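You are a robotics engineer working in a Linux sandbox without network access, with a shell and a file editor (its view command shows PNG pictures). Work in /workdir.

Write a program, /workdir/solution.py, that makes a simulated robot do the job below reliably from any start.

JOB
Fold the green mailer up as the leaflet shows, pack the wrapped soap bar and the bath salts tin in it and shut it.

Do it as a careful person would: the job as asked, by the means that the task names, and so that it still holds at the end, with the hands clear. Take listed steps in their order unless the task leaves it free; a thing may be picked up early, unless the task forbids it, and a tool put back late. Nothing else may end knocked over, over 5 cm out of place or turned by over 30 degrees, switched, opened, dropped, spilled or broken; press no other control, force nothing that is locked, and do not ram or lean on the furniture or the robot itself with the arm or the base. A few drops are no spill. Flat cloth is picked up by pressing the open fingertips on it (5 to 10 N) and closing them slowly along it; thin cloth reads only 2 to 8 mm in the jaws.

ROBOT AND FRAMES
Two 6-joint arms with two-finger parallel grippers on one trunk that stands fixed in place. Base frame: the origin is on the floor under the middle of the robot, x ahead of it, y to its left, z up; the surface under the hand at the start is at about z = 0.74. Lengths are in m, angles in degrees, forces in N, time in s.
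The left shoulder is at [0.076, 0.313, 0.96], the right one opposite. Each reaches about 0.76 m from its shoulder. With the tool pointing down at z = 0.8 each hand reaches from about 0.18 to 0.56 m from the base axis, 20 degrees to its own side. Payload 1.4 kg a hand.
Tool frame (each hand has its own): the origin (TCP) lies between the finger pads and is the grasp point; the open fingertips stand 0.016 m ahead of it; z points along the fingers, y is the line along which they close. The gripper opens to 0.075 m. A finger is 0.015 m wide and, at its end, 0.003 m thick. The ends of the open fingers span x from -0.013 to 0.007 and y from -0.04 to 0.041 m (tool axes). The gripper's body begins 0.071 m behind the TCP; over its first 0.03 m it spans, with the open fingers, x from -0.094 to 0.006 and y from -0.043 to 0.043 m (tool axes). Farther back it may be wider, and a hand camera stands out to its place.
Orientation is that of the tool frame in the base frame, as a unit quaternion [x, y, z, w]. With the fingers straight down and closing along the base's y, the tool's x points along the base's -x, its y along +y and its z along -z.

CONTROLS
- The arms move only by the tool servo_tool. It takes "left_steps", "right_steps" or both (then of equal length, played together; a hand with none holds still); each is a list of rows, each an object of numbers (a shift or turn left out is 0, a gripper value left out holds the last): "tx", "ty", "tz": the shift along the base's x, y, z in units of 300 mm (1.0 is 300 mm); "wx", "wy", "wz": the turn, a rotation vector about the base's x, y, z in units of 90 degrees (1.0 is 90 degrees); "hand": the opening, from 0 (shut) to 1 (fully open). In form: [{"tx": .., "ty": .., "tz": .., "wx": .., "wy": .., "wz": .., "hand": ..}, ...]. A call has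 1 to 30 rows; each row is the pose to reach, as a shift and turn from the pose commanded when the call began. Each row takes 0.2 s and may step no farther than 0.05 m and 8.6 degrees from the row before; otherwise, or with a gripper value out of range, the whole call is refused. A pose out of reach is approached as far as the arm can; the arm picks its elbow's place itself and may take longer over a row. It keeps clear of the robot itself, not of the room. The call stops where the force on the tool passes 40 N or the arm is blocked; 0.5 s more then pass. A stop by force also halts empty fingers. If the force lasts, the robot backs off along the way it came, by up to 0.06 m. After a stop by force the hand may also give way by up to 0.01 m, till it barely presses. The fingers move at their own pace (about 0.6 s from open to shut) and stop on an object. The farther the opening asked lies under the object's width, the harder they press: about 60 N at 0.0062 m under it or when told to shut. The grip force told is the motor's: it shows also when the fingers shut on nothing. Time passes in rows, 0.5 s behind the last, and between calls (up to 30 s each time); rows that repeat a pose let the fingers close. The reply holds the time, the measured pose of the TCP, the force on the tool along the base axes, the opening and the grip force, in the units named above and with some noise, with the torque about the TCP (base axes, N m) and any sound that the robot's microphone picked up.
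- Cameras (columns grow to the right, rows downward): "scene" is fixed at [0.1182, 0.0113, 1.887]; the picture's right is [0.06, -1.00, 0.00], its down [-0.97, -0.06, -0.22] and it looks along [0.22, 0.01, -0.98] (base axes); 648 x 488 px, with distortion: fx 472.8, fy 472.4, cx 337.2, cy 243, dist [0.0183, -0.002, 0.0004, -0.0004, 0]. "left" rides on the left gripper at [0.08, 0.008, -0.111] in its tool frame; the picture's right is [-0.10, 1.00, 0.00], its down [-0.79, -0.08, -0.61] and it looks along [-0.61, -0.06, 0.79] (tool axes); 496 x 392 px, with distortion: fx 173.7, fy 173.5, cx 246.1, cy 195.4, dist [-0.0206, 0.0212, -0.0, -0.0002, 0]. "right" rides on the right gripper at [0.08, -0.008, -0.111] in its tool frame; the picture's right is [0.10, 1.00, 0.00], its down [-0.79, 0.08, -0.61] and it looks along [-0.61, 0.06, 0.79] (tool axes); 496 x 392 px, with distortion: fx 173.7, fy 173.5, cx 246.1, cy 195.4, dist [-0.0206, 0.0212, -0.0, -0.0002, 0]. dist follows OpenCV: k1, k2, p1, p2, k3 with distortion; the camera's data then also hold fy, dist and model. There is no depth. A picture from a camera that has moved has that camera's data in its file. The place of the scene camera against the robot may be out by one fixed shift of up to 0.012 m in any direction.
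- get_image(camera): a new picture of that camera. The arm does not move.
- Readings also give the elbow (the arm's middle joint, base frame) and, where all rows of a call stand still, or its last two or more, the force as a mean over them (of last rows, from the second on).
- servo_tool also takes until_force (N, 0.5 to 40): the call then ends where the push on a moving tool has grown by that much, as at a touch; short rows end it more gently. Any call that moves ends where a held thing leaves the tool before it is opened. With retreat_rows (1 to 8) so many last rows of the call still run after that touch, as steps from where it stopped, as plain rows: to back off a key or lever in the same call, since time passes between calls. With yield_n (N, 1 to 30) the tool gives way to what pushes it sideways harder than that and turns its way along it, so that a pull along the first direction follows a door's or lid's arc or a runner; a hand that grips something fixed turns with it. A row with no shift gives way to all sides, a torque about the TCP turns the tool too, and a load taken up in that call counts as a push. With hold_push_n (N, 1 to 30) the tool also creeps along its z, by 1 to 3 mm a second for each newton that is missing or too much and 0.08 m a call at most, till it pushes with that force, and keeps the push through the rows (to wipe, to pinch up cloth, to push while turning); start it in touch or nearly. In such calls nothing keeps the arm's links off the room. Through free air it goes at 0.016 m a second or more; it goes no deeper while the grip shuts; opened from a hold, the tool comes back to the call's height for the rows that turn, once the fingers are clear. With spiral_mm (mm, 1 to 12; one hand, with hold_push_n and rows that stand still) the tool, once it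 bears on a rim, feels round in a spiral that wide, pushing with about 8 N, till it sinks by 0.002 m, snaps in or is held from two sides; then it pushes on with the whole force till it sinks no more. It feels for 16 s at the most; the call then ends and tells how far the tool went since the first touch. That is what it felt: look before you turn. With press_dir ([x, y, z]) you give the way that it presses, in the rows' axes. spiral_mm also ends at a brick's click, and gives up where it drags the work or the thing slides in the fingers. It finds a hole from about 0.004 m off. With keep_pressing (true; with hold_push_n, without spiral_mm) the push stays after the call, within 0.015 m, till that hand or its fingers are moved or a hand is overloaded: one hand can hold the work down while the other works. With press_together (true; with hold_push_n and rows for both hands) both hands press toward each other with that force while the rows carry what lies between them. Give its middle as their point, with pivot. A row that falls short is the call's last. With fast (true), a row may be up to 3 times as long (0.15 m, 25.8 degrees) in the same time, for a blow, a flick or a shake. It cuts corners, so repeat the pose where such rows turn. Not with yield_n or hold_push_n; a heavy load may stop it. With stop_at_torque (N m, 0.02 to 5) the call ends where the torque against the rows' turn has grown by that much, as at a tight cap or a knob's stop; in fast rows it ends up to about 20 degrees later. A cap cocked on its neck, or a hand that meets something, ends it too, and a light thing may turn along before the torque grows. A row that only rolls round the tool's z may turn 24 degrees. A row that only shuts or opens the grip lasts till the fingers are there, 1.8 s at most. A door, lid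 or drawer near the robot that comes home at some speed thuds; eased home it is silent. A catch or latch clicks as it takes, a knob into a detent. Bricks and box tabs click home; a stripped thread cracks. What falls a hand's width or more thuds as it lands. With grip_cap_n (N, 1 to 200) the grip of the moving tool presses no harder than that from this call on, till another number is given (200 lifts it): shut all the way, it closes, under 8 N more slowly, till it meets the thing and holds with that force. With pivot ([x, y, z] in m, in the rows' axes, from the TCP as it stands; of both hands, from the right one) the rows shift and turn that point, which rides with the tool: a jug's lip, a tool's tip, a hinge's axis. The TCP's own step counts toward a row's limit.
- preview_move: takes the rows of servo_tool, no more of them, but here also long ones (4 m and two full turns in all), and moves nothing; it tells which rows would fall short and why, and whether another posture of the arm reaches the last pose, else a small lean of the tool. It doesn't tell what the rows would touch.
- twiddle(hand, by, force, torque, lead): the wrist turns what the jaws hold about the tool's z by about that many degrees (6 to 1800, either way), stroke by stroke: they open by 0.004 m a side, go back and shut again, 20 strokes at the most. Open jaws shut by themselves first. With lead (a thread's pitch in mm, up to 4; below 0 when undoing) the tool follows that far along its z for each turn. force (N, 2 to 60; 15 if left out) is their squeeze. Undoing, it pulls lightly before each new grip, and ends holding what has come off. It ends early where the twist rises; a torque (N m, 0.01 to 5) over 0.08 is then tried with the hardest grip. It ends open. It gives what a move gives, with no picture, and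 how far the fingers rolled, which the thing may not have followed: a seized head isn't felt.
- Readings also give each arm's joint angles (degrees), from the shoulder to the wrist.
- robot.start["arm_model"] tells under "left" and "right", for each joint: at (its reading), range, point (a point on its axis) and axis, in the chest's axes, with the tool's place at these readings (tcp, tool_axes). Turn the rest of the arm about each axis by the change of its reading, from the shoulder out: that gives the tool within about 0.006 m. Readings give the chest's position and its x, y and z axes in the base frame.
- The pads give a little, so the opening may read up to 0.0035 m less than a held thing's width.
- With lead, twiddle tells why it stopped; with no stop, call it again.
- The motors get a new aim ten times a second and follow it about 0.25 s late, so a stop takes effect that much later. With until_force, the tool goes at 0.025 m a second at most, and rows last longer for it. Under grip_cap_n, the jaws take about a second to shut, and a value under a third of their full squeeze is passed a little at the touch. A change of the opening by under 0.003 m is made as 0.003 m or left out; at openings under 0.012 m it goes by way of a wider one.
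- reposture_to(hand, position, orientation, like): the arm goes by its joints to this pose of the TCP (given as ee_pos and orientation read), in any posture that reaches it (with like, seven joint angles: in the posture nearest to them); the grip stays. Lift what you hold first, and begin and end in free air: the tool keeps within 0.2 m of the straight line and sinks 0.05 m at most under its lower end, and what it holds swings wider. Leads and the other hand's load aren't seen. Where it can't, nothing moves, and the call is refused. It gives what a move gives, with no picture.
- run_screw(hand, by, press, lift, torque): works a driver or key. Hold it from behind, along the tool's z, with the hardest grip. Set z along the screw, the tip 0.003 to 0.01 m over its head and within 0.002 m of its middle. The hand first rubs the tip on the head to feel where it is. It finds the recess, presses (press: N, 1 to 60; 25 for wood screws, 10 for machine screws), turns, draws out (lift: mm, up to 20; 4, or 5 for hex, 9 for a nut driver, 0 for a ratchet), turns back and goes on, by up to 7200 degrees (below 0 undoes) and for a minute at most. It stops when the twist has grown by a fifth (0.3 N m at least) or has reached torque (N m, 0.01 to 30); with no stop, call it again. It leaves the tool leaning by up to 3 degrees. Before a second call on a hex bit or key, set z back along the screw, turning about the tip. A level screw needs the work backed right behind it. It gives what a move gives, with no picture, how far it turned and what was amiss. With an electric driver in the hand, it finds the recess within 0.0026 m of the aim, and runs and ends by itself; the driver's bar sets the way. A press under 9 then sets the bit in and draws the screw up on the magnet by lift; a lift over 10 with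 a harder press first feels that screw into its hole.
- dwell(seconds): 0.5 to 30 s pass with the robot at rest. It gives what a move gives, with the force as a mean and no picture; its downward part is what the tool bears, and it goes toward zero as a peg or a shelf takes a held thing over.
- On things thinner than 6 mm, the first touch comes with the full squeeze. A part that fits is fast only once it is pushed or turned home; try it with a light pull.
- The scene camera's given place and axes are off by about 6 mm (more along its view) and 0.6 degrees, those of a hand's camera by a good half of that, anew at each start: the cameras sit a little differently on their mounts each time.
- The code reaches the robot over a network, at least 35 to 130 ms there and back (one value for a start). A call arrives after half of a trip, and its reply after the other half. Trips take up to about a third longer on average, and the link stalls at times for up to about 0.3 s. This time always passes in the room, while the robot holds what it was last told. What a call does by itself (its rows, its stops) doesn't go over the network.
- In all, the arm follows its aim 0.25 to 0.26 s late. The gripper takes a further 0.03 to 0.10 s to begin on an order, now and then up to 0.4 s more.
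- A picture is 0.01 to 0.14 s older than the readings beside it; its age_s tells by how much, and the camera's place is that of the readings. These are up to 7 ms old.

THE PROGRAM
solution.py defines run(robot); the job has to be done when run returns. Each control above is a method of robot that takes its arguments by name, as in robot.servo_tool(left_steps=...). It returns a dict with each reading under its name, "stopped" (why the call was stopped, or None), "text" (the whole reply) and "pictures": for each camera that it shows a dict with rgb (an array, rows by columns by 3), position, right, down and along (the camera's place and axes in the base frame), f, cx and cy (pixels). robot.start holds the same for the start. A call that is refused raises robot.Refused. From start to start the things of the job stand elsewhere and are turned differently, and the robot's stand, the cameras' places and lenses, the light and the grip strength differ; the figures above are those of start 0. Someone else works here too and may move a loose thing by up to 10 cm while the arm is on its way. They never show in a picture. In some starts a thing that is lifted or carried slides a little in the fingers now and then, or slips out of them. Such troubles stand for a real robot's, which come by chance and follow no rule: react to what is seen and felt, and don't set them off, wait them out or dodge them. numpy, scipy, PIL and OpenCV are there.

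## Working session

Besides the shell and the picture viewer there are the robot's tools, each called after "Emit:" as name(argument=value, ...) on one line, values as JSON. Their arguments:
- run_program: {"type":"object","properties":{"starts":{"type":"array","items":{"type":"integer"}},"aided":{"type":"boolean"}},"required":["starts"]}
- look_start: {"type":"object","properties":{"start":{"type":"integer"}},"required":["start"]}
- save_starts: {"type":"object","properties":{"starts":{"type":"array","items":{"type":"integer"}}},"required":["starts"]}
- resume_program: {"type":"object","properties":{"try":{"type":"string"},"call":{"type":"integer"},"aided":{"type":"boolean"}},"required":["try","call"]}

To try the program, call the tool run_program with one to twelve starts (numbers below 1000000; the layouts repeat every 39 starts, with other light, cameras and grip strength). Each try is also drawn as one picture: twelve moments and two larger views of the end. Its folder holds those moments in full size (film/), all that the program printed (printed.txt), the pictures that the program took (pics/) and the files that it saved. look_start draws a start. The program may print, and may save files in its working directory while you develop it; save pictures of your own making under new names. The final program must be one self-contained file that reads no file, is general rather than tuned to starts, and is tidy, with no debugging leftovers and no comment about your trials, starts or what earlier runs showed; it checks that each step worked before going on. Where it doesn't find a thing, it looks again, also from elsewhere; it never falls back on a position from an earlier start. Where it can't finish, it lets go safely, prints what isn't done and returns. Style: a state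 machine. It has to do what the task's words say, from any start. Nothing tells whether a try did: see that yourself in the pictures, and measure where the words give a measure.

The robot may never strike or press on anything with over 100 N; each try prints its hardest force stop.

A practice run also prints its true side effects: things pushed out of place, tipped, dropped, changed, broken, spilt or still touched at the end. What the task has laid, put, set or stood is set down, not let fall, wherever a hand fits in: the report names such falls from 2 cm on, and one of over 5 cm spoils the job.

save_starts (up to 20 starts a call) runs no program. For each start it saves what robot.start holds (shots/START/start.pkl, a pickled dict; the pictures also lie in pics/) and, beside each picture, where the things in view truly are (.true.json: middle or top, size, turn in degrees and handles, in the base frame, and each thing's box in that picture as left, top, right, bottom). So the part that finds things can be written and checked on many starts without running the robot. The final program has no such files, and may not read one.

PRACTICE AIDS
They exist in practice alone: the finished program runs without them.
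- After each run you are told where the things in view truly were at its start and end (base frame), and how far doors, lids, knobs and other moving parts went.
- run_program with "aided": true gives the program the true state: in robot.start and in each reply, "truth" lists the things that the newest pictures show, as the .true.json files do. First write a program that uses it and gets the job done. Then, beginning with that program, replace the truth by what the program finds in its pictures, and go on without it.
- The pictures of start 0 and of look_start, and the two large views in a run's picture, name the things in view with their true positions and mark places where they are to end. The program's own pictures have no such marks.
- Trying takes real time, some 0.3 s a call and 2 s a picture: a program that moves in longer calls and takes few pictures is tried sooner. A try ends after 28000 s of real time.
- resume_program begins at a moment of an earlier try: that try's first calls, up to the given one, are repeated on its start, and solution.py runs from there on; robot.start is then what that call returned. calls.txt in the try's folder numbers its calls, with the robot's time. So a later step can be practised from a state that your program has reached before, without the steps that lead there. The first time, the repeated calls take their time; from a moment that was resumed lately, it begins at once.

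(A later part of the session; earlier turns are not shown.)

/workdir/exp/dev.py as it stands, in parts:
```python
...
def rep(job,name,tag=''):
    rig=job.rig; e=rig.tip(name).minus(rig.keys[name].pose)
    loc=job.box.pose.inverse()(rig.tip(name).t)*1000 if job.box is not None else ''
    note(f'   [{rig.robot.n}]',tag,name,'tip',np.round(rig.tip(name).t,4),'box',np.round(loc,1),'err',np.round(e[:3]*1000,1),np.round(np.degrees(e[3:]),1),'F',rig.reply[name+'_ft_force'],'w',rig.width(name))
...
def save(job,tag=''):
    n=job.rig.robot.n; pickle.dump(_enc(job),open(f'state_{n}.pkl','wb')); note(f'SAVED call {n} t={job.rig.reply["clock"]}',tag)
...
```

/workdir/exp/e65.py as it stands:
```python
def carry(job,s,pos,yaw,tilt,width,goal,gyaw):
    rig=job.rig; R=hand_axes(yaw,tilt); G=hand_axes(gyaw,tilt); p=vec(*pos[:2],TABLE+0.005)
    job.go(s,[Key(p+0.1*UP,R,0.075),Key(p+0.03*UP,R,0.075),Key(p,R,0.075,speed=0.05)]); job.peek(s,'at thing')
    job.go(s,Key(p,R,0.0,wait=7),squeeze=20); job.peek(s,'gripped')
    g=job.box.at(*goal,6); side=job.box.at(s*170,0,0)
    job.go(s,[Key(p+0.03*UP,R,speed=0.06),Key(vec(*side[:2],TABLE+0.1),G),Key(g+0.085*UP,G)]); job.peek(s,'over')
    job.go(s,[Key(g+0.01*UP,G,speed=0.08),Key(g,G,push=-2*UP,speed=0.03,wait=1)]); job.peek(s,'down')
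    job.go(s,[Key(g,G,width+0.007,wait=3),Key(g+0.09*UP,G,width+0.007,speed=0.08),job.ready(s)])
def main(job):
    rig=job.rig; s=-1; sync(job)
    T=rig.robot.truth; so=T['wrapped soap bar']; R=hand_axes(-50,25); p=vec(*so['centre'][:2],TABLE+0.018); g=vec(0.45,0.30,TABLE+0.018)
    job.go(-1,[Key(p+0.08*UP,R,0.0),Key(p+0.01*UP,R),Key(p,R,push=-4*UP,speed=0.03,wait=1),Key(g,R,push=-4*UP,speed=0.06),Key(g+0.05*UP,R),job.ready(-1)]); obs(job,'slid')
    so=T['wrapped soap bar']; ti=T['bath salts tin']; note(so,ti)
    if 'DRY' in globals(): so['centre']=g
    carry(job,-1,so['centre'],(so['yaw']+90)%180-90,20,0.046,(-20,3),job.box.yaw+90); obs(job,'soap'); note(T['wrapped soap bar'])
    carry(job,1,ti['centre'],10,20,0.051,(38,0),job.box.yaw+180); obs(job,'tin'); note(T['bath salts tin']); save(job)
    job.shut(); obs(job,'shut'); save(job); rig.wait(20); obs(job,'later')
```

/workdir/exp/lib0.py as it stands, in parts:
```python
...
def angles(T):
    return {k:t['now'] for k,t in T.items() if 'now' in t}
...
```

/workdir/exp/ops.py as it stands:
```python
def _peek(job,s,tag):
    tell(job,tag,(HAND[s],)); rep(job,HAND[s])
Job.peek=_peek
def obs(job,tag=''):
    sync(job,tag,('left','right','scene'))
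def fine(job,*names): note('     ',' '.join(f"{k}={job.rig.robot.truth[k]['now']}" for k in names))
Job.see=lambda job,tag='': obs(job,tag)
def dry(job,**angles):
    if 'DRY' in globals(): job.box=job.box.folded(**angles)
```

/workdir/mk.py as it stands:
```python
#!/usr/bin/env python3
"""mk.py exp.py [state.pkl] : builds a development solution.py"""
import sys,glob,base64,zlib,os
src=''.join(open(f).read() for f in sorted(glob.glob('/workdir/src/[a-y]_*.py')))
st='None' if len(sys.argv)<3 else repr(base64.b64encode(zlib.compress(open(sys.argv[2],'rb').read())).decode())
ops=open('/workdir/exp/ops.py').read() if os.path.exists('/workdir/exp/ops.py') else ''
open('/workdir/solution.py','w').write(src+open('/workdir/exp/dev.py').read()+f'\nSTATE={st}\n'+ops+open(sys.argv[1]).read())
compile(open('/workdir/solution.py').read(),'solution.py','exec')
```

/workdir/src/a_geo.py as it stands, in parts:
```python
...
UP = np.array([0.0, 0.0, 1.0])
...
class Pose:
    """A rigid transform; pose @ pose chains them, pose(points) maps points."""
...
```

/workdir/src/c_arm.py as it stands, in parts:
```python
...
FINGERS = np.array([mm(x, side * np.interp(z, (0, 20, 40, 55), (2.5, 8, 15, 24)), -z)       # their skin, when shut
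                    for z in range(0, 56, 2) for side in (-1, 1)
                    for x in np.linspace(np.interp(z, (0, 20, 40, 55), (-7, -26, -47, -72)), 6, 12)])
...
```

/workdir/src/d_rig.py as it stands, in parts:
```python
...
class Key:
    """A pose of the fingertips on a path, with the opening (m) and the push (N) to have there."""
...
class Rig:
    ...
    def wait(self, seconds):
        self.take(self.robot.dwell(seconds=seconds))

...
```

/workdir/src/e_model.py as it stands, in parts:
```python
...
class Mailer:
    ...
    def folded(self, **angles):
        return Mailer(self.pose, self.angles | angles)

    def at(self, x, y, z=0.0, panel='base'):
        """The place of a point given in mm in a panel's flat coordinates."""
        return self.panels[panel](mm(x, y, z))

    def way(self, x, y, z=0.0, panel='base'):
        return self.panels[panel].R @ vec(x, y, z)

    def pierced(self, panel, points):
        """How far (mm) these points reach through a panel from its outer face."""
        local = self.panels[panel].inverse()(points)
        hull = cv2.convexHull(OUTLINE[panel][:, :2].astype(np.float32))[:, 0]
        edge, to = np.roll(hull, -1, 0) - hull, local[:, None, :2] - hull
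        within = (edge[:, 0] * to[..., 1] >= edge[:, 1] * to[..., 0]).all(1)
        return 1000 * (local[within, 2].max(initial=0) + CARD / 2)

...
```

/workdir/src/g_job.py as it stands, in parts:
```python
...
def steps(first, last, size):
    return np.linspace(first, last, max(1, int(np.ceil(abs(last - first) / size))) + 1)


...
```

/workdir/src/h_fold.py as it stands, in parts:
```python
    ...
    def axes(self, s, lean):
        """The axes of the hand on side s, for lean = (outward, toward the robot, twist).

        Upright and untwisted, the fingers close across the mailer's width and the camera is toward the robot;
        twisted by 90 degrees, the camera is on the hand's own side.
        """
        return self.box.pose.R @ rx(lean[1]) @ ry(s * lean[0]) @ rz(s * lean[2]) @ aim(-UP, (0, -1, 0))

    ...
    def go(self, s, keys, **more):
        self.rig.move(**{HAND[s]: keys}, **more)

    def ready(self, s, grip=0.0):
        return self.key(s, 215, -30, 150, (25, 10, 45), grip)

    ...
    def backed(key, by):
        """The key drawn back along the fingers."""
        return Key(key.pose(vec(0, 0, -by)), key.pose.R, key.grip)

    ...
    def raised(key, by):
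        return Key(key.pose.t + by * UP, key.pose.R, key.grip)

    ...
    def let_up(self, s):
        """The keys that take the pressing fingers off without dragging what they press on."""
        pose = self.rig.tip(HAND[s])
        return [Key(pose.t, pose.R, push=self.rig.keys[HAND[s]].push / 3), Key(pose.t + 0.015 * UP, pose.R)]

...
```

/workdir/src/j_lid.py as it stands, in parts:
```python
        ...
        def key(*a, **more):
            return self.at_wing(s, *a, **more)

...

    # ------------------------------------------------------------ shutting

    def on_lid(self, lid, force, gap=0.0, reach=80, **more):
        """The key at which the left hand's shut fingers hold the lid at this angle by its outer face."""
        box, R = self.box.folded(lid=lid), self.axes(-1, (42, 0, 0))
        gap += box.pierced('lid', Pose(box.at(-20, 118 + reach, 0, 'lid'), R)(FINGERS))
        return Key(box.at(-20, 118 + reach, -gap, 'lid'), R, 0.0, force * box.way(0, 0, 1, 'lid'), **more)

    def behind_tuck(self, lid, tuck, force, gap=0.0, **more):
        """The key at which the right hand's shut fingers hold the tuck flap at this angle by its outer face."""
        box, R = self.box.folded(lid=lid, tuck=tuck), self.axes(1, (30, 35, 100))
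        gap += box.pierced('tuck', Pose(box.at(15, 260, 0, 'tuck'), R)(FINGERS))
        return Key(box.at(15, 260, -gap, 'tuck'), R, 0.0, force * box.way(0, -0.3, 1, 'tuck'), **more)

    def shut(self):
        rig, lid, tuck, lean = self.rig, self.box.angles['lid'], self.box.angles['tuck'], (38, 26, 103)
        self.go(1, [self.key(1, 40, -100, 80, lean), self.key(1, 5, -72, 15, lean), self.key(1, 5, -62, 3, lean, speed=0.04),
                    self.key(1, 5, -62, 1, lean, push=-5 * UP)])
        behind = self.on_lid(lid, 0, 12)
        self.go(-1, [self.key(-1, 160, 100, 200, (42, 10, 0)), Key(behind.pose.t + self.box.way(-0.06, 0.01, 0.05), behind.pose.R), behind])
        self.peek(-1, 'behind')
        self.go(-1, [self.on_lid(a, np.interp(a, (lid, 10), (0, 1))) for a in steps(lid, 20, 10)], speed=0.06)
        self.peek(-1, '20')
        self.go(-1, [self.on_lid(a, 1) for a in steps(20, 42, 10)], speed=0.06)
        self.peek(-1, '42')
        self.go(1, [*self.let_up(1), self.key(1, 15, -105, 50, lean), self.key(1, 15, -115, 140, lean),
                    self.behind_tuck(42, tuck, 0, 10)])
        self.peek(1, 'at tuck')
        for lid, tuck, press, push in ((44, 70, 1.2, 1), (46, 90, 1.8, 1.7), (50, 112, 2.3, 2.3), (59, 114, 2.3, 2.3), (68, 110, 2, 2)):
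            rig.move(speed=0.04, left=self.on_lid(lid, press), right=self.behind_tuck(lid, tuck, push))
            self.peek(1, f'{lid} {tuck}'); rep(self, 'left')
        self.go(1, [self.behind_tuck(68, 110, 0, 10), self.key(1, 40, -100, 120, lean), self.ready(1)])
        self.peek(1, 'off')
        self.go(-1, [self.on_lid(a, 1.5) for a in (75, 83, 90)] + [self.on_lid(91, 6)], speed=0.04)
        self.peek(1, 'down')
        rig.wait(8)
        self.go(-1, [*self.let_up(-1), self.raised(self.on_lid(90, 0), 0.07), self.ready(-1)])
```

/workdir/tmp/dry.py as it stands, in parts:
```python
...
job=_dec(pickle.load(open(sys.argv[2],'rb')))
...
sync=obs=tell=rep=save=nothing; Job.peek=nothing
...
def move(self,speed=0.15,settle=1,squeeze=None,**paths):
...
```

```bash
cd /workdir && sed -i "s/(38, 26, 103)/(38, 20, 103)/; s/self.key(1, 5, -72, 15, lean), self.key(1, 5, -62, 3/self.key(1, 5, -72, 15, lean), self.key(1, 5, -65, 3/; s/self.key(1, 5, -62, 1, lean, push/self.key(1, 5, -65, 1, lean, push/" src/j_lid.py && sed -i "s/p=vec(\*pos\[:2\],TABLE+0.005)/p=job.shift(vec(*pos[:2],TABLE+0.005))/; s/p=vec(\*so\['centre'\]\[:2\],TABLE+0.018)/p=job.shift(vec(*so['centre'][:2],TABLE+0.018))/" exp/e65.py && python3 tmp/dry.py exp/e65.py runs/081_start8/state_344.pkl | grep -E '!!!|shut:101' ; ./mk.py exp/e65.py runs/081_start8/state_344.pkl
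```

```text
shut:1010 r rows 16 room 10@11  front1@15
shut:1013 l rows 14 room 24@10  
shut:1015 l rows 14 room 41@0  lid-1@2 tuck-1@4 wingL-0@2
shut:1017 l rows 4 room 49@0  tuck-1@2 wingL-1@3
shut:1019 r rows 11 room 6@2  front1@0
```

Emit:
resume_program(try="081_start8", call=344, aided=true)

```text
start 8: the program ran to its end; ended at 633 s after 62 calls; force stops 0; side effects: none; picture: runs/082_start8/film.png
truly, at the start (base frame, m): green mailer middle [0.437, -0.01, 0.741], turned -93.0 degrees; wrapped soap bar middle [0.572, 0.149, 0.749], turned -123.0 degrees; green mailer inside top [0.441, -0.011, 0.742], turned -93.0 degrees; bath salts tin middle [0.582, -0.338, 0.749], turned 94.0 degrees; green mailer left inner wall middle [0.447, 0.178, 0.741], turned to 0.0 degrees (shut 90.0, open 0.0); green mailer left wall top middle [0.445, 0.145, 0.741], turned to 0.0 degrees (shut 90.0, open 0.0); green mailer right inner wall middle [0.428, -0.198, 0.741], turned to 0.0 degrees (shut 90.0, open 0.0); green mailer left front ear middle [0.358, 0.107, 0.741], turned to -0.0 degrees (shut 90.0, open 0.0); green mailer left outer wall middle [0.443, 0.111, 0.741], turned to -0.0 degrees (shut 90.0, open 0.0); green mailer right wall top middle [0.43, -0.165, 0.741], turned to 0.0 degrees (shut 90.0, open 0.0)
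truly, at the end (base frame, m): green mailer middle [0.294, -0.005, 0.741], turned -60.0 degrees; wrapped soap bar middle [0.283, 0.017, 0.751], turned -150.0 degrees; green mailer inside top [0.297, -0.003, 0.742], turned -60.0 degrees; bath salts tin middle [0.315, -0.046, 0.751], turned -158.0 degrees; green mailer right lid wing middle [0.356, -0.062, 0.856], turned to 94.8 degrees (shut 90.0, open 0.0); green mailer right wall top middle [0.338, -0.082, 0.803], turned to 88.0 degrees (shut 90.0, open 0.0); green mailer left lid wing middle [0.276, 0.078, 0.856], turned to 95.1 degrees (shut 90.0, open 0.0); green mailer right outer wall middle [0.339, -0.084, 0.772], turned to 89.6 degrees (shut 90.0, open 0.0); green mailer left wall top middle [0.249, 0.072, 0.803], turned to 88.8 degrees (shut 90.0, open 0.0); green mailer lid middle [0.336, 0.02, 0.858], turned to 4.9 degrees (shut 90.0, open 0.0); green mailer tuck flap middle [0.309, 0.004, 0.922], turned to 62.2 degrees (shut 90.0, open 0.0); green mailer left outer wall middle [0.248, 0.074, 0.772], turned to 89.6 degrees (shut 90.0, open 0.0); green mailer left inner wall middle [0.251, 0.069, 0.773], turned to 90.5 degrees (shut 90.0, open 0.0); green mailer front wall middle [0.246, -0.033, 0.772], turned to 90.5 degrees (shut 90.0, open 0.0); green mailer back wall middle [0.342, 0.023, 0.772], turned to 91.2 degrees (shut 90.0, open 0.0)
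truly, parts that move: green mailer left inner wall turns from 90 (shut) to 0 (open) degrees: 0 at the start, 0 to 90.5 on the way, 90.5 at the end; green mailer left wall top turns from 90 (shut) to 0 (open) degrees: 0 at the start, 0 to 88.9 on the way, 88.8 at the end; green mailer right inner wall turns from 90 (shut) to 0 (open) degrees: 0 at the start, 0 to 91.4 on the way, 91.4 at the end; green mailer left front ear turns from 90 (shut) to 0 (open) degrees: -0 at the start, -0 to 89.5 on the way, 89.5 at the end; green mailer left outer wall turns from 90 (shut) to 0 (open) degrees: -0 at the start, -0 to 89.6 on the way, 89.6 at the end; green mailer right wall top turns from 90 (shut) to 0 (open) degrees: 0 at the start, 0 to 88 on the way, 88 at the end; green mailer front wall turns from 90 (shut) to 0 (open) degrees: 90.6 at the start, 90.5 to 90.6 on the way, 90.5 at the end; green mailer back wall turns from 90 (shut) to 0 (open) degrees: 89.8 at the start, 89.8 to 91.2 on the way, 91.2 at the end
```

```bash
cd /workdir && ./lg 200 'front|back|outer.|top.|inner.|ear..'; ./last 3 0.9 '*' 6
```

```text
== /workdir/runs/082_start8
[345]  M [0.368, 0.012, 0.741] yaw -88.0 tilt 0 lid=-40 tuck=54 wingR=95 wingL=95
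[350] slid M [0.368, 0.012, 0.741] yaw -88.0 tilt 0 lid=-40 tuck=54 wingR=95 wingL=95
{'name': 'wrapped soap bar', 'centre': [0.46, 0.294, 0.749], 'size': [0.07, 0.046, 0.018], 'yaw': -155.0, 'tilt': 0, 'foot_top_z': [0.74, 0.758]} {'name': 'bath salts tin', 'centre': [0.582, -0.338, 0
[352] at thing M [0.368, 0.012, 0.741] yaw -88.0 tilt 0 lid=-40 tuck=54 wingR=95 wingL=95
   [352]  left tip [0.4611 0.283  0.745 ] box [-276.7  101.3    4. ] err [-0.2 -2.   0. ] [-0.1  0.  -0.1] F [-0.2, 0.5, 1.2] w 0.0748
[354] gripped M [0.368, 0.012, 0.741] yaw -88.0 tilt 0 lid=-40 tuck=54 wingR=95 wingL=95
   [354]  left tip [0.4613 0.2833 0.7448] box [-277.1  101.6    3.8] err [ 0.1 -1.7 -0.2] [ 0.  -0.2 -0.1] F [3.3, -0.9, -0.8] w 0.0458
[356] over M [0.368, 0.012, 0.741] yaw -88.0 tilt 0 lid=-40 tuck=54 wingR=95 wingL=95
   [356]  left tip [0.3654 0.024  0.8309] box [-19.4   1.3  89.9] err [-1.7 -0.7 -1.1] [-0.1  0.  -0.3] F [-3.0, 4.6, -0.7] w 0.0455
[358] down M [0.368, 0.012, 0.741] yaw -88.0 tilt 0 lid=-40 tuck=54 wingR=95 wingL=95
   [358]  left tip [0.3625 0.0266 0.7481] box [-22.   -1.6   7.1] err [-4.6  1.9  1.1] [ 0.5  0.8 -0.2] F [-2.4, 1.6, 6.6] w 0.0455
[362] soap M [0.368, 0.012, 0.741] yaw -88.0 tilt 0 lid=-40 tuck=54 wingR=95 wingL=95
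{'name': 'wrapped soap bar', 'centre': [0.369, 0.036, 0.751], 'size': [0.07, 0.046, 0.018], 'yaw': -178.0, 'tilt': 0, 'foot_top_z': [0.742, 0.76]}
[364] at thing M [0.368, 0.012, 0.741] yaw -88.0 tilt 0 lid=-40 tuck=54 wingR=95 wingL=95
   [364]  right tip [ 0.5731 -0.3479  0.7464] box [356.5 201.8   5.4] err [0.7 1.1 1.4] [-0.2 -0.1  0.1] F [0.3, 0.2, 1.5] w 0.0745
[366] gripped M [0.368, 0.012, 0.741] yaw -88.0 tilt 0 lid=-40 tuck=54 wingR=95 wingL=95
   [366]  right tip [ 0.5727 -0.3477  0.7454] box [356.3 201.4   4.4] err [0.4 1.3 0.4] [-0.1 -0.2  0.2] F [-1.3, 0.3, 3.4] w 0.0496
[368] over M [0.368, 0.012, 0.741] yaw -88.0 tilt 0 lid=-40 tuck=54 wingR=95 wingL=95
   [368]  right tip [ 0.364  -0.0338  0.8298] box [38.4 -1.2 88.8] err [-1.2 -0.4 -2.2] [-0.   0.   0.5] F [-5.2, -3.6, -1.0] w 0.0496
[370] down M [0.368, 0.012, 0.741] yaw -88.0 tilt 0 lid=-39 tuck=54 wingR=95 wingL=95
   [370]  right tip [ 0.3592 -0.0363  0.7508] box [40.9 -6.   9.8] err [-5.9 -3.   3.8] [-0.7  0.9  0. ] F [0.0, 0.7, 9.9] w 0.0496
[374] tin M [0.368, 0.012, 0.741] yaw -88.0 tilt 0 lid=-39 tuck=54 wingR=95 wingL=95
{'name': 'bath salts tin', 'centre': [0.368, -0.034, 0.751], 'size': [0.051, 0.051, 0.018], 'yaw': 174.0, 'tilt': 0, 'foot_top_z': [0.742, 0.76]}
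SAVED call 374 t=570.7 
[377] behind M [0.368, 0.012, 0.741] yaw -88.0 tilt 0 lid=-39 tuck=54 wingR=95 wingL=95
   [377]  left tip [0.5031 0.0253 0.8355] box [-18.  139.1  94.5] err [-2.1 -2.1 -1. ] [-0.6  0.2 -0.4] F [0.2, 0.0, 2.0] w 0.0
[379] 20 M [0.355, 0.011, 0.741] yaw -82.0 tilt 0 lid=10 tuck=54 wingR=95 wingL=95
   [379]  left tip [0.3962 0.0255 0.8774] box [-20.3  32.2 136.4] err [-3.5  0.2 -3.2] [ 0.1  1.2 -0.1] F [5.1, 0.3, -0.9] w 0.0
[381] 42 M [0.355, 0.011, 0.741] yaw -82.0 tilt 0 lid=33 tuck=54 wingR=95 wingL=95
   [381]  left tip [0.3709 0.0257 0.8639] box [-20.9   6.9 122.9] err [-0.7  0.9 -3. ] [-0.   0.5 -0.3] F [6.0, -0.2, -1.1] w 0.0
[383] at tuck M [0.344, 0.011, 0.741] yaw -77.0 tilt 0 lid=18 tuck=63 wingR=95 wingL=95
   [383]  right tip [ 0.3095 -0.0098  0.8935] box [ 13.4 -55.2 152.5] err [-4.2  1.6 -1.6] [0.4 0.6 0.6] F [-3.9, -3.4, 0.2] w 0.0
[385] 44 70 M [0.337, 0.01, 0.741] yaw -75.0 tilt 0 lid=18 tuck=62 wingR=95 wingL=95
   [385]  right tip [ 0.3119 -0.0132  0.8707] box [ 16.8 -52.9 129.7] err [-1.5 -1.8 -1.8] [-0.6  0.  -0. ] F [0.2, -0.6, 1.2] w 0.0
   [385]  left tip [0.3701 0.0252 0.8632] box [-20.5   6.1 122.2] err [ 0.8  0.5 -1.9] [ 0.2 -0.1  0. ] F [4.6, -1.2, -0.8] w 0.0
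[387] 46 90 M [0.326, 0.008, 0.741] yaw -70.0 tilt 0 lid=14 tuck=60 wingR=95 wingL=95
   [387]  right tip [ 0.3195 -0.0137  0.8594] box [ 17.4 -45.2 118.4] err [ 3.1 -2.3  0.8] [-0.3 -0.6 -0.7] F [-0.1, 0.3, 2.3] w 0.0
   [387]  left tip [0.362  0.0278 0.8572] box [-23.2  -1.9 116.2] err [-5.1  3.1 -6.1] [ 0.7  1.2 -0.1] F [5.9, 0.4, -1.1] w 0.0
[389] 50 112 M [0.315, 0.004, 0.741] yaw -67.0 tilt 0 lid=8 tuck=61 wingR=95 wingL=95
   [389]  right tip [ 0.3309 -0.0111  0.8517] box [ 15.1 -33.8 110.7] err [8.9 0.1 7.7] [ 0.5 -2.3 -0.9] F [-0.8, -0.3, 3.6] w 0.0
   [389]  left tip [0.3563 0.0287 0.8511] box [-24.2  -7.6 110.1] err [-6.6  4.  -8.1] [ 1.2  1.6 -0.2] F [5.1, -0.1, -0.5] w 0.0
[391] 59 114 M [0.312, 0.003, 0.741] yaw -66.0 tilt 0 lid=6 tuck=77 wingR=95 wingL=95
   [391]  right tip [ 0.33   -0.0102  0.839 ] box [ 14.2 -34.7  98. ] err [12.2  1.1 11.3] [ 0.9 -2.8 -1.1] F [0.5, -1.5, 3.0] w 0.0
   [391]  left tip [0.3561 0.0299 0.8414] box [-25.5  -7.9 100.4] err [ 1.6  5.5 -7.7] [ 1.7 -0.   0.4] F [6.1, 0.4, -0.7] w 0.0
[393] 68 110 M [0.308, 0.001, 0.741] yaw -65.0 tilt 0 lid=6 tuck=94 wingR=95 wingL=95
   [393]  right tip [ 0.3253 -0.0116  0.8219] box [ 15.5 -39.4  80.9] err [12.4 -0.2 10.2] [ 0.8 -2.5 -1.2] F [0.7, -1.1, 3.0] w 0.0
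   [393]  left tip [0.3514 0.0305 0.8311] box [-26.1 -12.5  90.1] err [ 3.6  6.1 -6.5] [ 1.3 -0.4  0.7] F [2.1, 2.7, 2.8] w 0.0
[395] off M [0.307, 0.001, 0.741] yaw -65.0 tilt 0 lid=12 tuck=62 wingR=95 wingL=95
   [395]  right tip [ 0.3392 -0.2109  0.8903] box [215.  -29.4 149.3] err [ 0.6  0.  -0.7] [-0.  -0.4  0.3] F [-5.5, 0.4, -1.0] w 0.0
[397] down M [0.295, -0.005, 0.741] yaw -61.0 tilt 0 lid=5 tuck=62 wingR=95 wingL=95
   [397]  right tip [ 0.3384 -0.2108  0.8907] box [214.9 -30.2 149.7] err [-0.2  0.1 -0.3] [ 0.1 -0.2  0.4] F [-3.2, -0.7, -1.6] w 0.0
[402] shut M [0.294, -0.005, 0.741] yaw -60.0 tilt 0 lid=5 tuck=62 wingR=95 wingL=95
SAVED call 402 t=612.1 
[406] later M [0.294, -0.005, 0.741] yaw -60.0 tilt 0 lid=5 tuck=62 wingR=95 wingL=95
SAVED call 406 t=632.9 end
```

View /workdir/tmp/m.png

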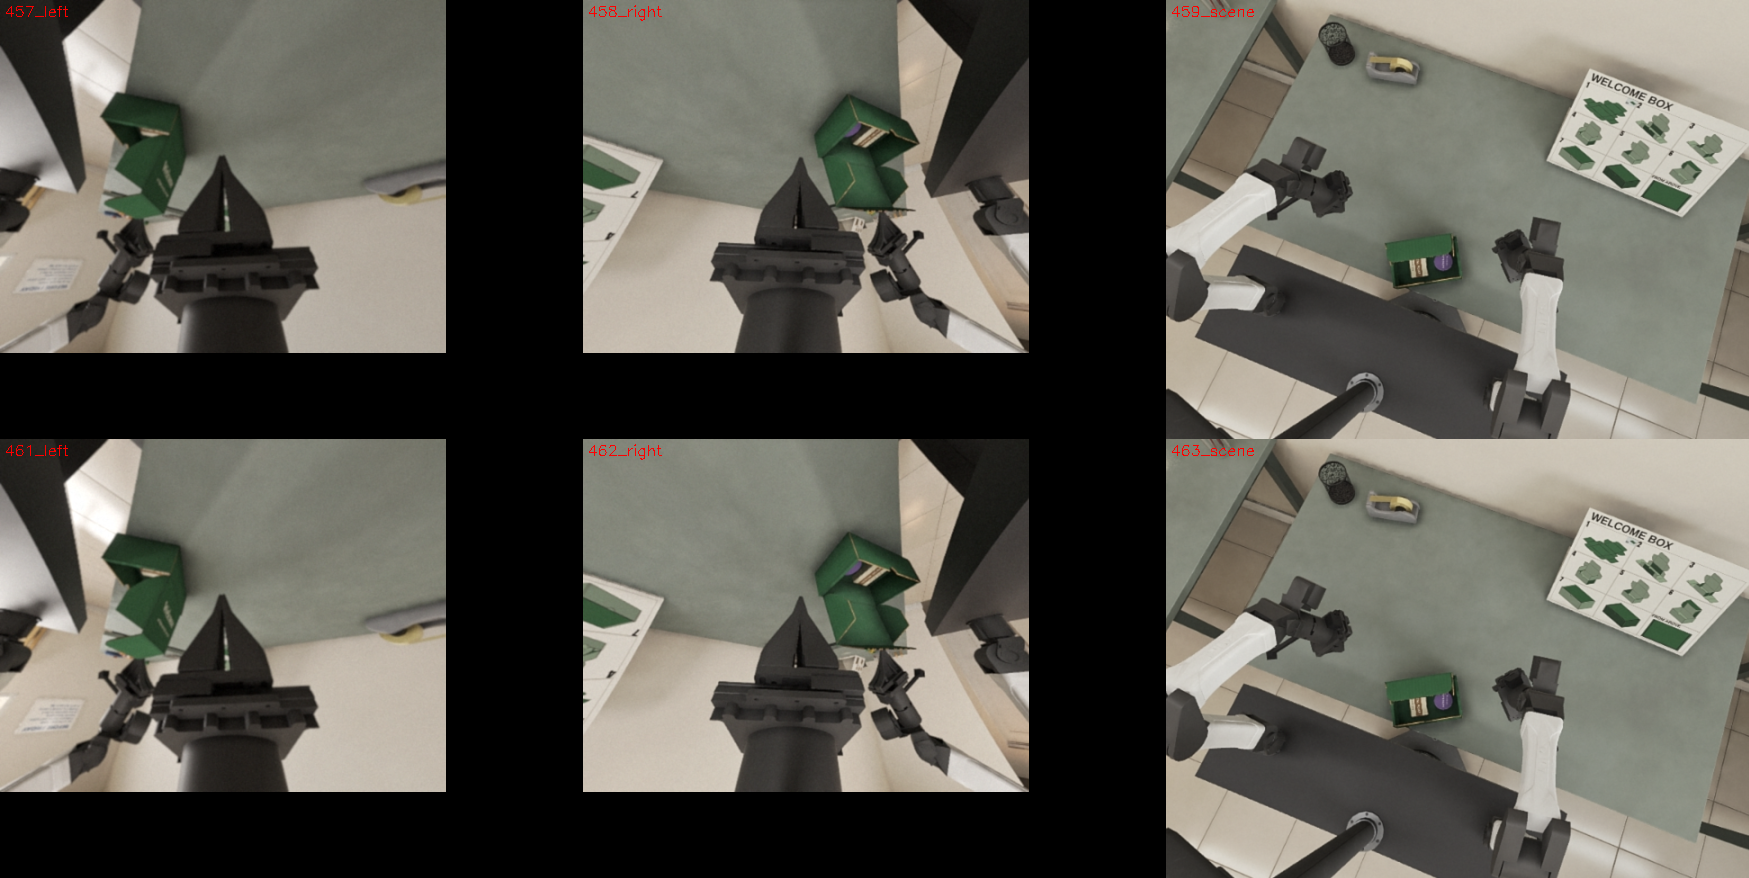

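```bash
cd /workdir && python3 - <<'EOF'
p='src/j_lid.py'; s=open(p).read()
s=s[:s.index("    # ------------------------------------------------------------ shutting")]+'''    # ------------------------------------------------------------ shutting

    def on_lid(self, lid, force, gap=0.0, reach=95, drag=0.0, **more):
        """The key at which the left hand's shut fingers hold the lid at this angle by its outer face."""
        box, R = self.box.folded(lid=lid), self.axes(-1, (42, 0, 0))
        gap += box.pierced('lid', Pose(box.at(0, 118 + reach, 0, 'lid'), R)(FINGERS))
        return Key(box.at(0, 118 + reach, -gap, 'lid'), R, 0.0, force * box.way(0, -drag, 1, 'lid'), **more)

    def crease_lid(self):
        """Swings the lid down, its wings going inside, while the other hand keeps the mailer from sliding."""
        lid, lean = self.box.angles['lid'], (38, 26, 100)

        def swing(first, last):
            return [self.on_lid(a, np.interp(a, (lid, 10), (0, 1)), 0, np.interp(a, (0, 85), (98, 75)), np.interp(a, (0, 25), (0, 1)))
                    for a in steps(first, last, 10)]

        behind = self.on_lid(lid, 0, 12)
        self.rig.move(left=[self.key(-1, 160, 100, 200, (42, 10, 0)),
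                            Key(behind.pose.t + self.box.way(-0.06, 0.01, 0.05), behind.pose.R), behind],
                      right=[self.key(1, 60, -100, 100, lean), self.key(1, -8, -78, 38, lean), self.key(1, -8, -60, 36, lean)])
        self.peek(-1, 'behind')
        self.rig.move(speed=0.06, left=swing(lid, 30), right=self.key(1, -8, -60, 36, lean, push=self.box.way(0, 0.6)))
        self.peek(-1, '30'); rep(self, 'right')
        self.go(1, [self.key(1, -8, -75, 36, lean), self.key(1, 90, -110, 70, lean), self.ready(1)])
        self.peek(-1, 'alone')
        self.go(-1, swing(30, 86), speed=0.06)
        self.peek(-1, '86')
        self.rig.wait(8)
        back = [self.on_lid(a, 0.5, 0, 75) for a in (75, 60, 45, 35)]
        self.go(-1, [*back, self.raised(back[-1], 0.05), self.ready(-1)], speed=0.08)

    def behind_tuck(self, lid, tuck, force, gap=0.0, **more):
        """The key at which the right hand's shut fingers hold the tuck flap at this angle by its outer face."""
        box, R = self.box.folded(lid=lid, tuck=tuck), self.axes(1, (30, 35, 100))
        gap += box.pierced('tuck', Pose(box.at(5, 260, 0, 'tuck'), R)(FINGERS))
        return Key(box.at(5, 260, -gap, 'tuck'), R, 0.0, force * box.way(0, 0, 1, 'tuck'), **more)

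    def tuck_in(self):
        """With the left fingers behind the mailer, one right finger bends the tuck flap in and draws it down."""
        lid, tuck, lean = self.box.angles['lid'], self.box.angles['tuck'], (42, 0, 0)
        self.go(-1, [self.key(-1, 100, 90, 160, lean), self.key(-1, -25, 80, 40, lean), self.key(-1, -25, 72, 8, lean),
                     self.key(-1, -25, 63, 3, lean, speed=0.04), self.key(-1, -25, 63, 1, lean, push=-6 * UP)])
        start = self.behind_tuck(lid, tuck, 0, 10)
        self.go(1, [self.backed(start, 0.06), start])
        self.peek(1, 'at tuck'); rep(self, 'left')
        for a, b, push in ((lid + 2, 72, 1), (lid + 3, 90, 1.7), (lid + 4, 112, 2.3), (59, 114, 2.3), (70, 110, 2)):
            self.go(1, self.behind_tuck(a, b, push), speed=0.04)
            self.peek(1, f'{a} {b}')
        self.go(1, [self.behind_tuck(70, 110, 0, 14), self.key(1, 40, -100, 120, (30, 35, 100)), self.ready(1)])
        self.go(-1, [*self.let_up(-1), self.key(-1, -15, 75, 40, lean), self.key(-1, 60, 75, 150, lean)])

    def press_lid(self):
        lid = self.box.angles['lid']
        self.go(-1, [self.raised(self.on_lid(lid, 0, 10), 0.03), self.on_lid(lid, 0, 10)])
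        self.go(-1, [self.on_lid(a, 1.5, drag=0.3) for a in steps(lid, 90, 8)] + [self.on_lid(91, 6)], speed=0.04)
        self.peek(-1, 'down')
        self.rig.wait(8)
        self.go(-1, [*self.let_up(-1), self.raised(self.on_lid(90, 0), 0.07), self.ready(-1)])
'''
open(p,'w').write(s)
EOF
cat > exp/e66.py <<'EOF'
def main(job):
    rig=job.rig; sync(job)
    job.crease_lid(); obs(job,'creased'); save(job); dry(job,lid=46)
    job.tuck_in(); obs(job,'tucked'); save(job); dry(job,lid=68,tuck=103)
    job.press_lid(); obs(job,'shut'); save(job); rig.wait(15); obs(job,'later')
EOF
python3 tmp/dry.py exp/e66.py runs/082_start8/state_374.pkl ; ./mk.py exp/e66.py runs/082_start8/state_374.pkl
```

```text
crease_lid:1011 l rows 17 room 21@13  
crease_lid:1011 r rows 17 room 4@13  front2@16
crease_lid:1015 l rows 16 room 38@0  tuck-1@14 lid-1@2 wingL5@15
crease_lid:1015 r rows 16 room 22@0  front2@0
crease_lid:1017 r rows 15 room 7@0  
crease_lid:1019 l rows 13 room 50@0  wingL-1@5 tuck-1@0 lid5@12
crease_lid:1023 l rows 24 room 43@19  wingL-1@5 tuck-1@6
tuck_in:1034 l rows 19 room 34@7  lid-1@18 back-1@17 wingL1@18 tuck2@13
tuck_in:1037 r rows 13 room 36@10  
tuck_in:1040 r rows 3 room 35@2  tuck2@2
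tuck_in:1040 r rows 2 room 34@1 arm 55@1 tuck-1@0
tuck_in:1040 r rows 2 room 35@0 arm 49@1 tuck-1@0
tuck_in:1040 r rows 3 room 33@2 arm 49@0 tuck-1@1
tuck_in:1040 r rows 3 room 19@2 arm 51@0 tuck-1@1
tuck_in:1042 r rows 15 room 14@0  tuck-1@0
tuck_in:1043 l rows 8 room 43@7  lid-1@1 back-1@0 tuck-0@2 wingL1@2
press_lid:1047 l rows 6 room 48@0  
press_lid:1048 l rows 9 room 48@8  tuck-1@8 lid-1@6 wingL0@8
press_lid:1051 l rows 12 room 43@11  tuck-1@0 lid-1@0 wingL1@0
time 50
```

```bash
cd /workdir && python3 - <<'EOF'
p='src/j_lid.py'; s=open(p).read()
s=s.replace("""self.box.angles['tuck'], (42, 0, 0)
        self.go(-1, [self.key(-1, 100, 90, 160, lean), self.key(-1, -25, 80, 40, lean), self.key(-1, -25, 72, 8, lean),
                     self.key(-1, -25, 63, 3, lean, speed=0.04), self.key(-1, -25, 63, 1, lean, push=-6 * UP)])""",
"""self.box.angles['tuck'], (52, 0, 90)
        self.go(-1, [self.key(-1, 140, 110, 100, lean), self.key(-1, -50, 116, 40, lean), self.key(-1, -55, 112, 8, lean),
                     self.key(-1, -55, 101, 4, lean, speed=0.04), self.key(-1, -55, 101, 2, lean, push=-6 * UP)])""")
s=s.replace("self.key(-1, -15, 75, 40, lean), self.key(-1, 60, 75, 150, lean)])","self.key(-1, -45, 115, 40, lean), self.key(-1, 60, 110, 150, lean)])")
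s=s.replace("lid, lean = self.box.angles['lid'], (38, 26, 100)","lid, lean = self.box.angles['lid'], (38, 23, 100)")
open(p,'w').write(s)
EOF
python3 tmp/dry.py exp/e66.py runs/082_start8/state_374.pkl | grep -E "tuck_in|1011"; ./mk.py exp/e66.py runs/082_start8/state_374.pkl
```

```text
crease_lid:1011 l rows 17 room 21@13  
crease_lid:1011 r rows 17 room 9@13  front1@16
tuck_in:1034 l rows 19 room 35@6  lid-1@17 back-1@18 table2@18
tuck_in:1037 r rows 13 room 36@10  
tuck_in:1040 r rows 3 room 35@2  tuck2@2
tuck_in:1040 r rows 2 room 34@1  tuck-1@0
tuck_in:1040 r rows 2 room 35@0  tuck-1@0
tuck_in:1040 r rows 3 room 33@2  tuck-1@1
tuck_in:1040 r rows 3 room 19@2  tuck-1@1
tuck_in:1042 r rows 15 room 14@0  tuck-1@0
tuck_in:1043 l rows 9 room 38@8  lid-1@0 back-1@0 table2@0
```

```bash
cd /workdir && sed -i "s/self.box.angles\['tuck'\], (52, 0, 90)/self.box.angles['tuck'], (48, 0, 90)/; s/self.key(-1, -55, /self.key(-1, -60, /g" src/j_lid.py; ./mk.py exp/e66.py runs/082_start8/state_374.pkl
```

```text
(no output)
```

Emit:
resume_program(try="082_start8", call=374, aided=true)

```text
start 8: the program ran to its end; ended at 658 s after 44 calls; force stops 0; side effects: none; picture: runs/083_start8/film.png
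truly, at the start (base frame, m): green mailer middle [0.437, -0.01, 0.741], turned -93.0 degrees; wrapped soap bar middle [0.572, 0.149, 0.749], turned -123.0 degrees; green mailer inside top [0.441, -0.011, 0.742], turned -93.0 degrees; bath salts tin middle [0.582, -0.338, 0.749], turned 94.0 degrees; green mailer left inner wall middle [0.447, 0.178, 0.741], turned to 0.0 degrees (shut 90.0, open 0.0); green mailer left wall top middle [0.445, 0.145, 0.741], turned to 0.0 degrees (shut 90.0, open 0.0); green mailer right inner wall middle [0.428, -0.198, 0.741], turned to 0.0 degrees (shut 90.0, open 0.0); green mailer left front ear middle [0.358, 0.107, 0.741], turned to -0.0 degrees (shut 90.0, open 0.0); green mailer left outer wall middle [0.443, 0.111, 0.741], turned to -0.0 degrees (shut 90.0, open 0.0); green mailer right wall top middle [0.43, -0.165, 0.741], turned to 0.0 degrees (shut 90.0, open 0.0)
truly, at the end (base frame, m): green mailer middle [0.38, 0.012, 0.741], turned -83.0 degrees; wrapped soap bar middle [0.379, 0.036, 0.751], turned -173.0 degrees; bath salts tin middle [0.384, -0.034, 0.751], turned 179.0 degrees; green mailer left lid wing middle [0.365, 0.091, 0.814], turned to 95.1 degrees (shut 90.0, open 0.0); green mailer left wall top middle [0.369, 0.1, 0.803], turned to 88.8 degrees (shut 90.0, open 0.0); green mailer right lid wing middle [0.385, -0.069, 0.814], turned to 94.8 degrees (shut 90.0, open 0.0); green mailer right wall top middle [0.391, -0.076, 0.803], turned to 88.0 degrees (shut 90.0, open 0.0); green mailer left outer wall middle [0.369, 0.102, 0.772], turned to 89.6 degrees (shut 90.0, open 0.0); green mailer left inner wall middle [0.37, 0.097, 0.773], turned to 90.5 degrees (shut 90.0, open 0.0); green mailer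 right outer wall middle [0.392, -0.079, 0.772], turned to 89.6 degrees (shut 90.0, open 0.0); green mailer right inner wall middle [0.391, -0.074, 0.773], turned to 91.4 degrees (shut 90.0, open 0.0); green mailer tuck flap middle [0.316, 0.004, 0.854], turned to 49.3 degrees (shut 90.0, open 0.0); green mailer lid middle [0.389, 0.013, 0.833], turned to 56.2 degrees (shut 90.0, open 0.0); green mailer front wall middle [0.325, 0.005, 0.772], turned to 91.0 degrees (shut 90.0, open 0.0)
truly, parts that move: green mailer left inner wall turns from 90 (shut) to 0 (open) degrees: 0 at the start, 0 to 90.5 on the way, 90.5 at the end; green mailer left wall top turns from 90 (shut) to 0 (open) degrees: 0 at the start, 0 to 88.9 on the way, 88.8 at the end; green mailer right inner wall turns from 90 (shut) to 0 (open) degrees: 0 at the start, 0 to 91.4 on the way, 91.4 at the end; green mailer left front ear turns from 90 (shut) to 0 (open) degrees: -0 at the start, -0 to 89.5 on the way, 89.5 at the end; green mailer left outer wall turns from 90 (shut) to 0 (open) degrees: -0 at the start, -0 to 89.6 on the way, 89.6 at the end; green mailer right wall top turns from 90 (shut) to 0 (open) degrees: 0 at the start, 0 to 88 on the way, 88 at the end; green mailer right lid wing turns from 90 (shut) to 0 (open) degrees: 94.9 at the start, 94.8 to 94.9 on the way, 94.8 at the end; green mailer left lid wing turns from 90 (shut) to 0 (open) degrees: 95.3 at the start, 95.1 to 95.3 on the way, 95.1 at the end
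```

```bash
cd /workdir && ./lg 200 'front|back|outer.|top.|inner.|ear..'; ./last 3 0.9 '*' 6
```

```text
== /workdir/runs/083_start8
[375]  M [0.368, 0.012, 0.741] yaw -88.0 tilt 0 lid=-39 tuck=54 wingR=95 wingL=95
[377] behind M [0.37, 0.012, 0.741] yaw -88.0 tilt 0 lid=-39 tuck=54 wingR=95 wingL=95
   [377]  left tip [0.5027 0.0064 0.8518] box [  0.9 138.3 110.8] err [-3.1 -1.  -4. ] [-0.3  0.5 -0.2] F [-1.1, 0.7, 1.5] w 0.0
[379] 30 M [0.37, 0.012, 0.741] yaw -88.0 tilt 0 lid=31 tuck=54 wingR=95 wingL=95
   [379]  left tip [0.3809 0.0078 0.8777] box [ -2.9  16.6 136.7] err [-0.9  2.9 -6.7] [0.7 0.6 0.2] F [5.4, -1.2, 1.1] w 0.0
   [379]  right tip [0.3029 0.0119 0.7765] box [ -8.5 -61.3  35.5] err [-1.3  0.5 -0.5] [-0.1  0.   0.2] F [-1.1, 0.5, -2.1] w 0.0
[381] alone M [0.37, 0.012, 0.741] yaw -88.0 tilt 0 lid=31 tuck=54 wingR=95 wingL=95
   [381]  left tip [0.3812 0.0077 0.8777] box [ -2.8  16.9 136.7] err [-0.6  2.7 -6.7] [0.7 0.5 0.1] F [5.9, -0.3, -0.8] w 0.0
[383] 86 M [0.37, 0.012, 0.741] yaw -88.0 tilt 0 lid=84 tuck=54 wingR=95 wingL=95
   [383]  left tip [0.3491 0.0051 0.811 ] box [ -0.8 -15.3  70. ] err [ 3.2  0.8 -0.5] [ 0.2 -0.4  0.3] F [0.5, 1.8, 3.1] w 0.0
[388] creased M [0.37, 0.012, 0.741] yaw -88.0 tilt 0 lid=54 tuck=54 wingR=95 wingL=95
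SAVED call 388 t=601.0 
[391] at tuck M [0.37, 0.012, 0.741] yaw -88.0 tilt 0 lid=54 tuck=54 wingR=95 wingL=95
   [391]  right tip [ 0.2944 -0.0022  0.8663] box [  5.8 -72.1 125.3] err [-1.9 -0.9 -2.5] [-0.1 -0.   0.2] F [-1.5, -2.5, 0.6] w 0.0
   [391]  left tip [ 0.4691 -0.052   0.7418] box [ 58.  101.9   0.8] err [ 0.8  2.  -1.2] [0.  0.2 0.3] F [0.0, 1.8, 9.8] w 0.0
[393] 55.6 72 M [0.373, 0.011, 0.741] yaw -87.0 tilt 0 lid=60 tuck=66 wingR=95 wingL=95
   [393]  right tip [ 0.2992 -0.0031  0.8432] box [  6.8 -67.4 102.2] err [-2.5 -1.8 -2.4] [-0.9  0.4 -0. ] F [-0.8, 0.3, 3.4] w 0.0
[395] 56.6 90 M [0.382, 0.013, 0.741] yaw -84.0 tilt 0 lid=64 tuck=71 wingR=95 wingL=95
   [395]  right tip [ 0.3082 -0.0047  0.8343] box [  8.5 -58.3  93.3] err [ 1.1 -3.5 -1.8] [-0.6 -0.1 -0.5] F [-1.6, 0.8, 3.3] w 0.0
[397] 57.6 112 M [0.382, 0.013, 0.741] yaw -84.0 tilt 0 lid=66 tuck=92 wingR=95 wingL=95
   [397]  right tip [ 0.3188 -0.0027  0.8295] box [  6.6 -47.7  88.5] err [ 1.7 -1.6  1.4] [ 0.  -0.7 -0.4] F [-4.1, -3.3, 2.9] w 0.0
[399] 59 114 M [0.382, 0.013, 0.741] yaw -84.0 tilt 0 lid=69 tuck=93 wingR=95 wingL=95
   [399]  right tip [ 0.3203 -0.003   0.8267] box [  7.  -46.2  85.7] err [ 2.7 -2.   1.4] [-0.2 -0.5 -0.5] F [-3.5, -3.6, 3.7] w 0.0
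[401] 70 110 M [0.382, 0.013, 0.741] yaw -84.0 tilt 0 lid=70 tuck=96 wingR=95 wingL=95
   [401]  right tip [ 0.3154 -0.0017  0.8066] box [  5.6 -51.1  65.6] err [ 2.4 -0.5  1.2] [ 0.1 -0.  -0.3] F [-0.5, -0.1, 4.2] w 0.0
[406] tucked M [0.38, 0.013, 0.741] yaw -83.0 tilt 0 lid=54 tuck=62 wingR=95 wingL=95
SAVED call 406 t=622.6 
[409] down M [0.38, 0.012, 0.741] yaw -83.0 tilt 0 lid=88 tuck=48 wingR=95 wingL=95
   [409]  left tip [0.3376 0.0043 0.8051] box [ -3.  -38.8  64.1] err [0.9 3.1 2.4] [ 0.6 -0.1  0.5] F [0.0, 4.1, 12.5] w 0.0
[414] shut M [0.38, 0.012, 0.741] yaw -83.0 tilt 0 lid=56 tuck=49 wingR=95 wingL=95
SAVED call 414 t=641.9 
[418] later M [0.38, 0.012, 0.741] yaw -83.0 tilt 0 lid=56 tuck=49 wingR=95 wingL=95
SAVED call 418 t=657.7 end
```

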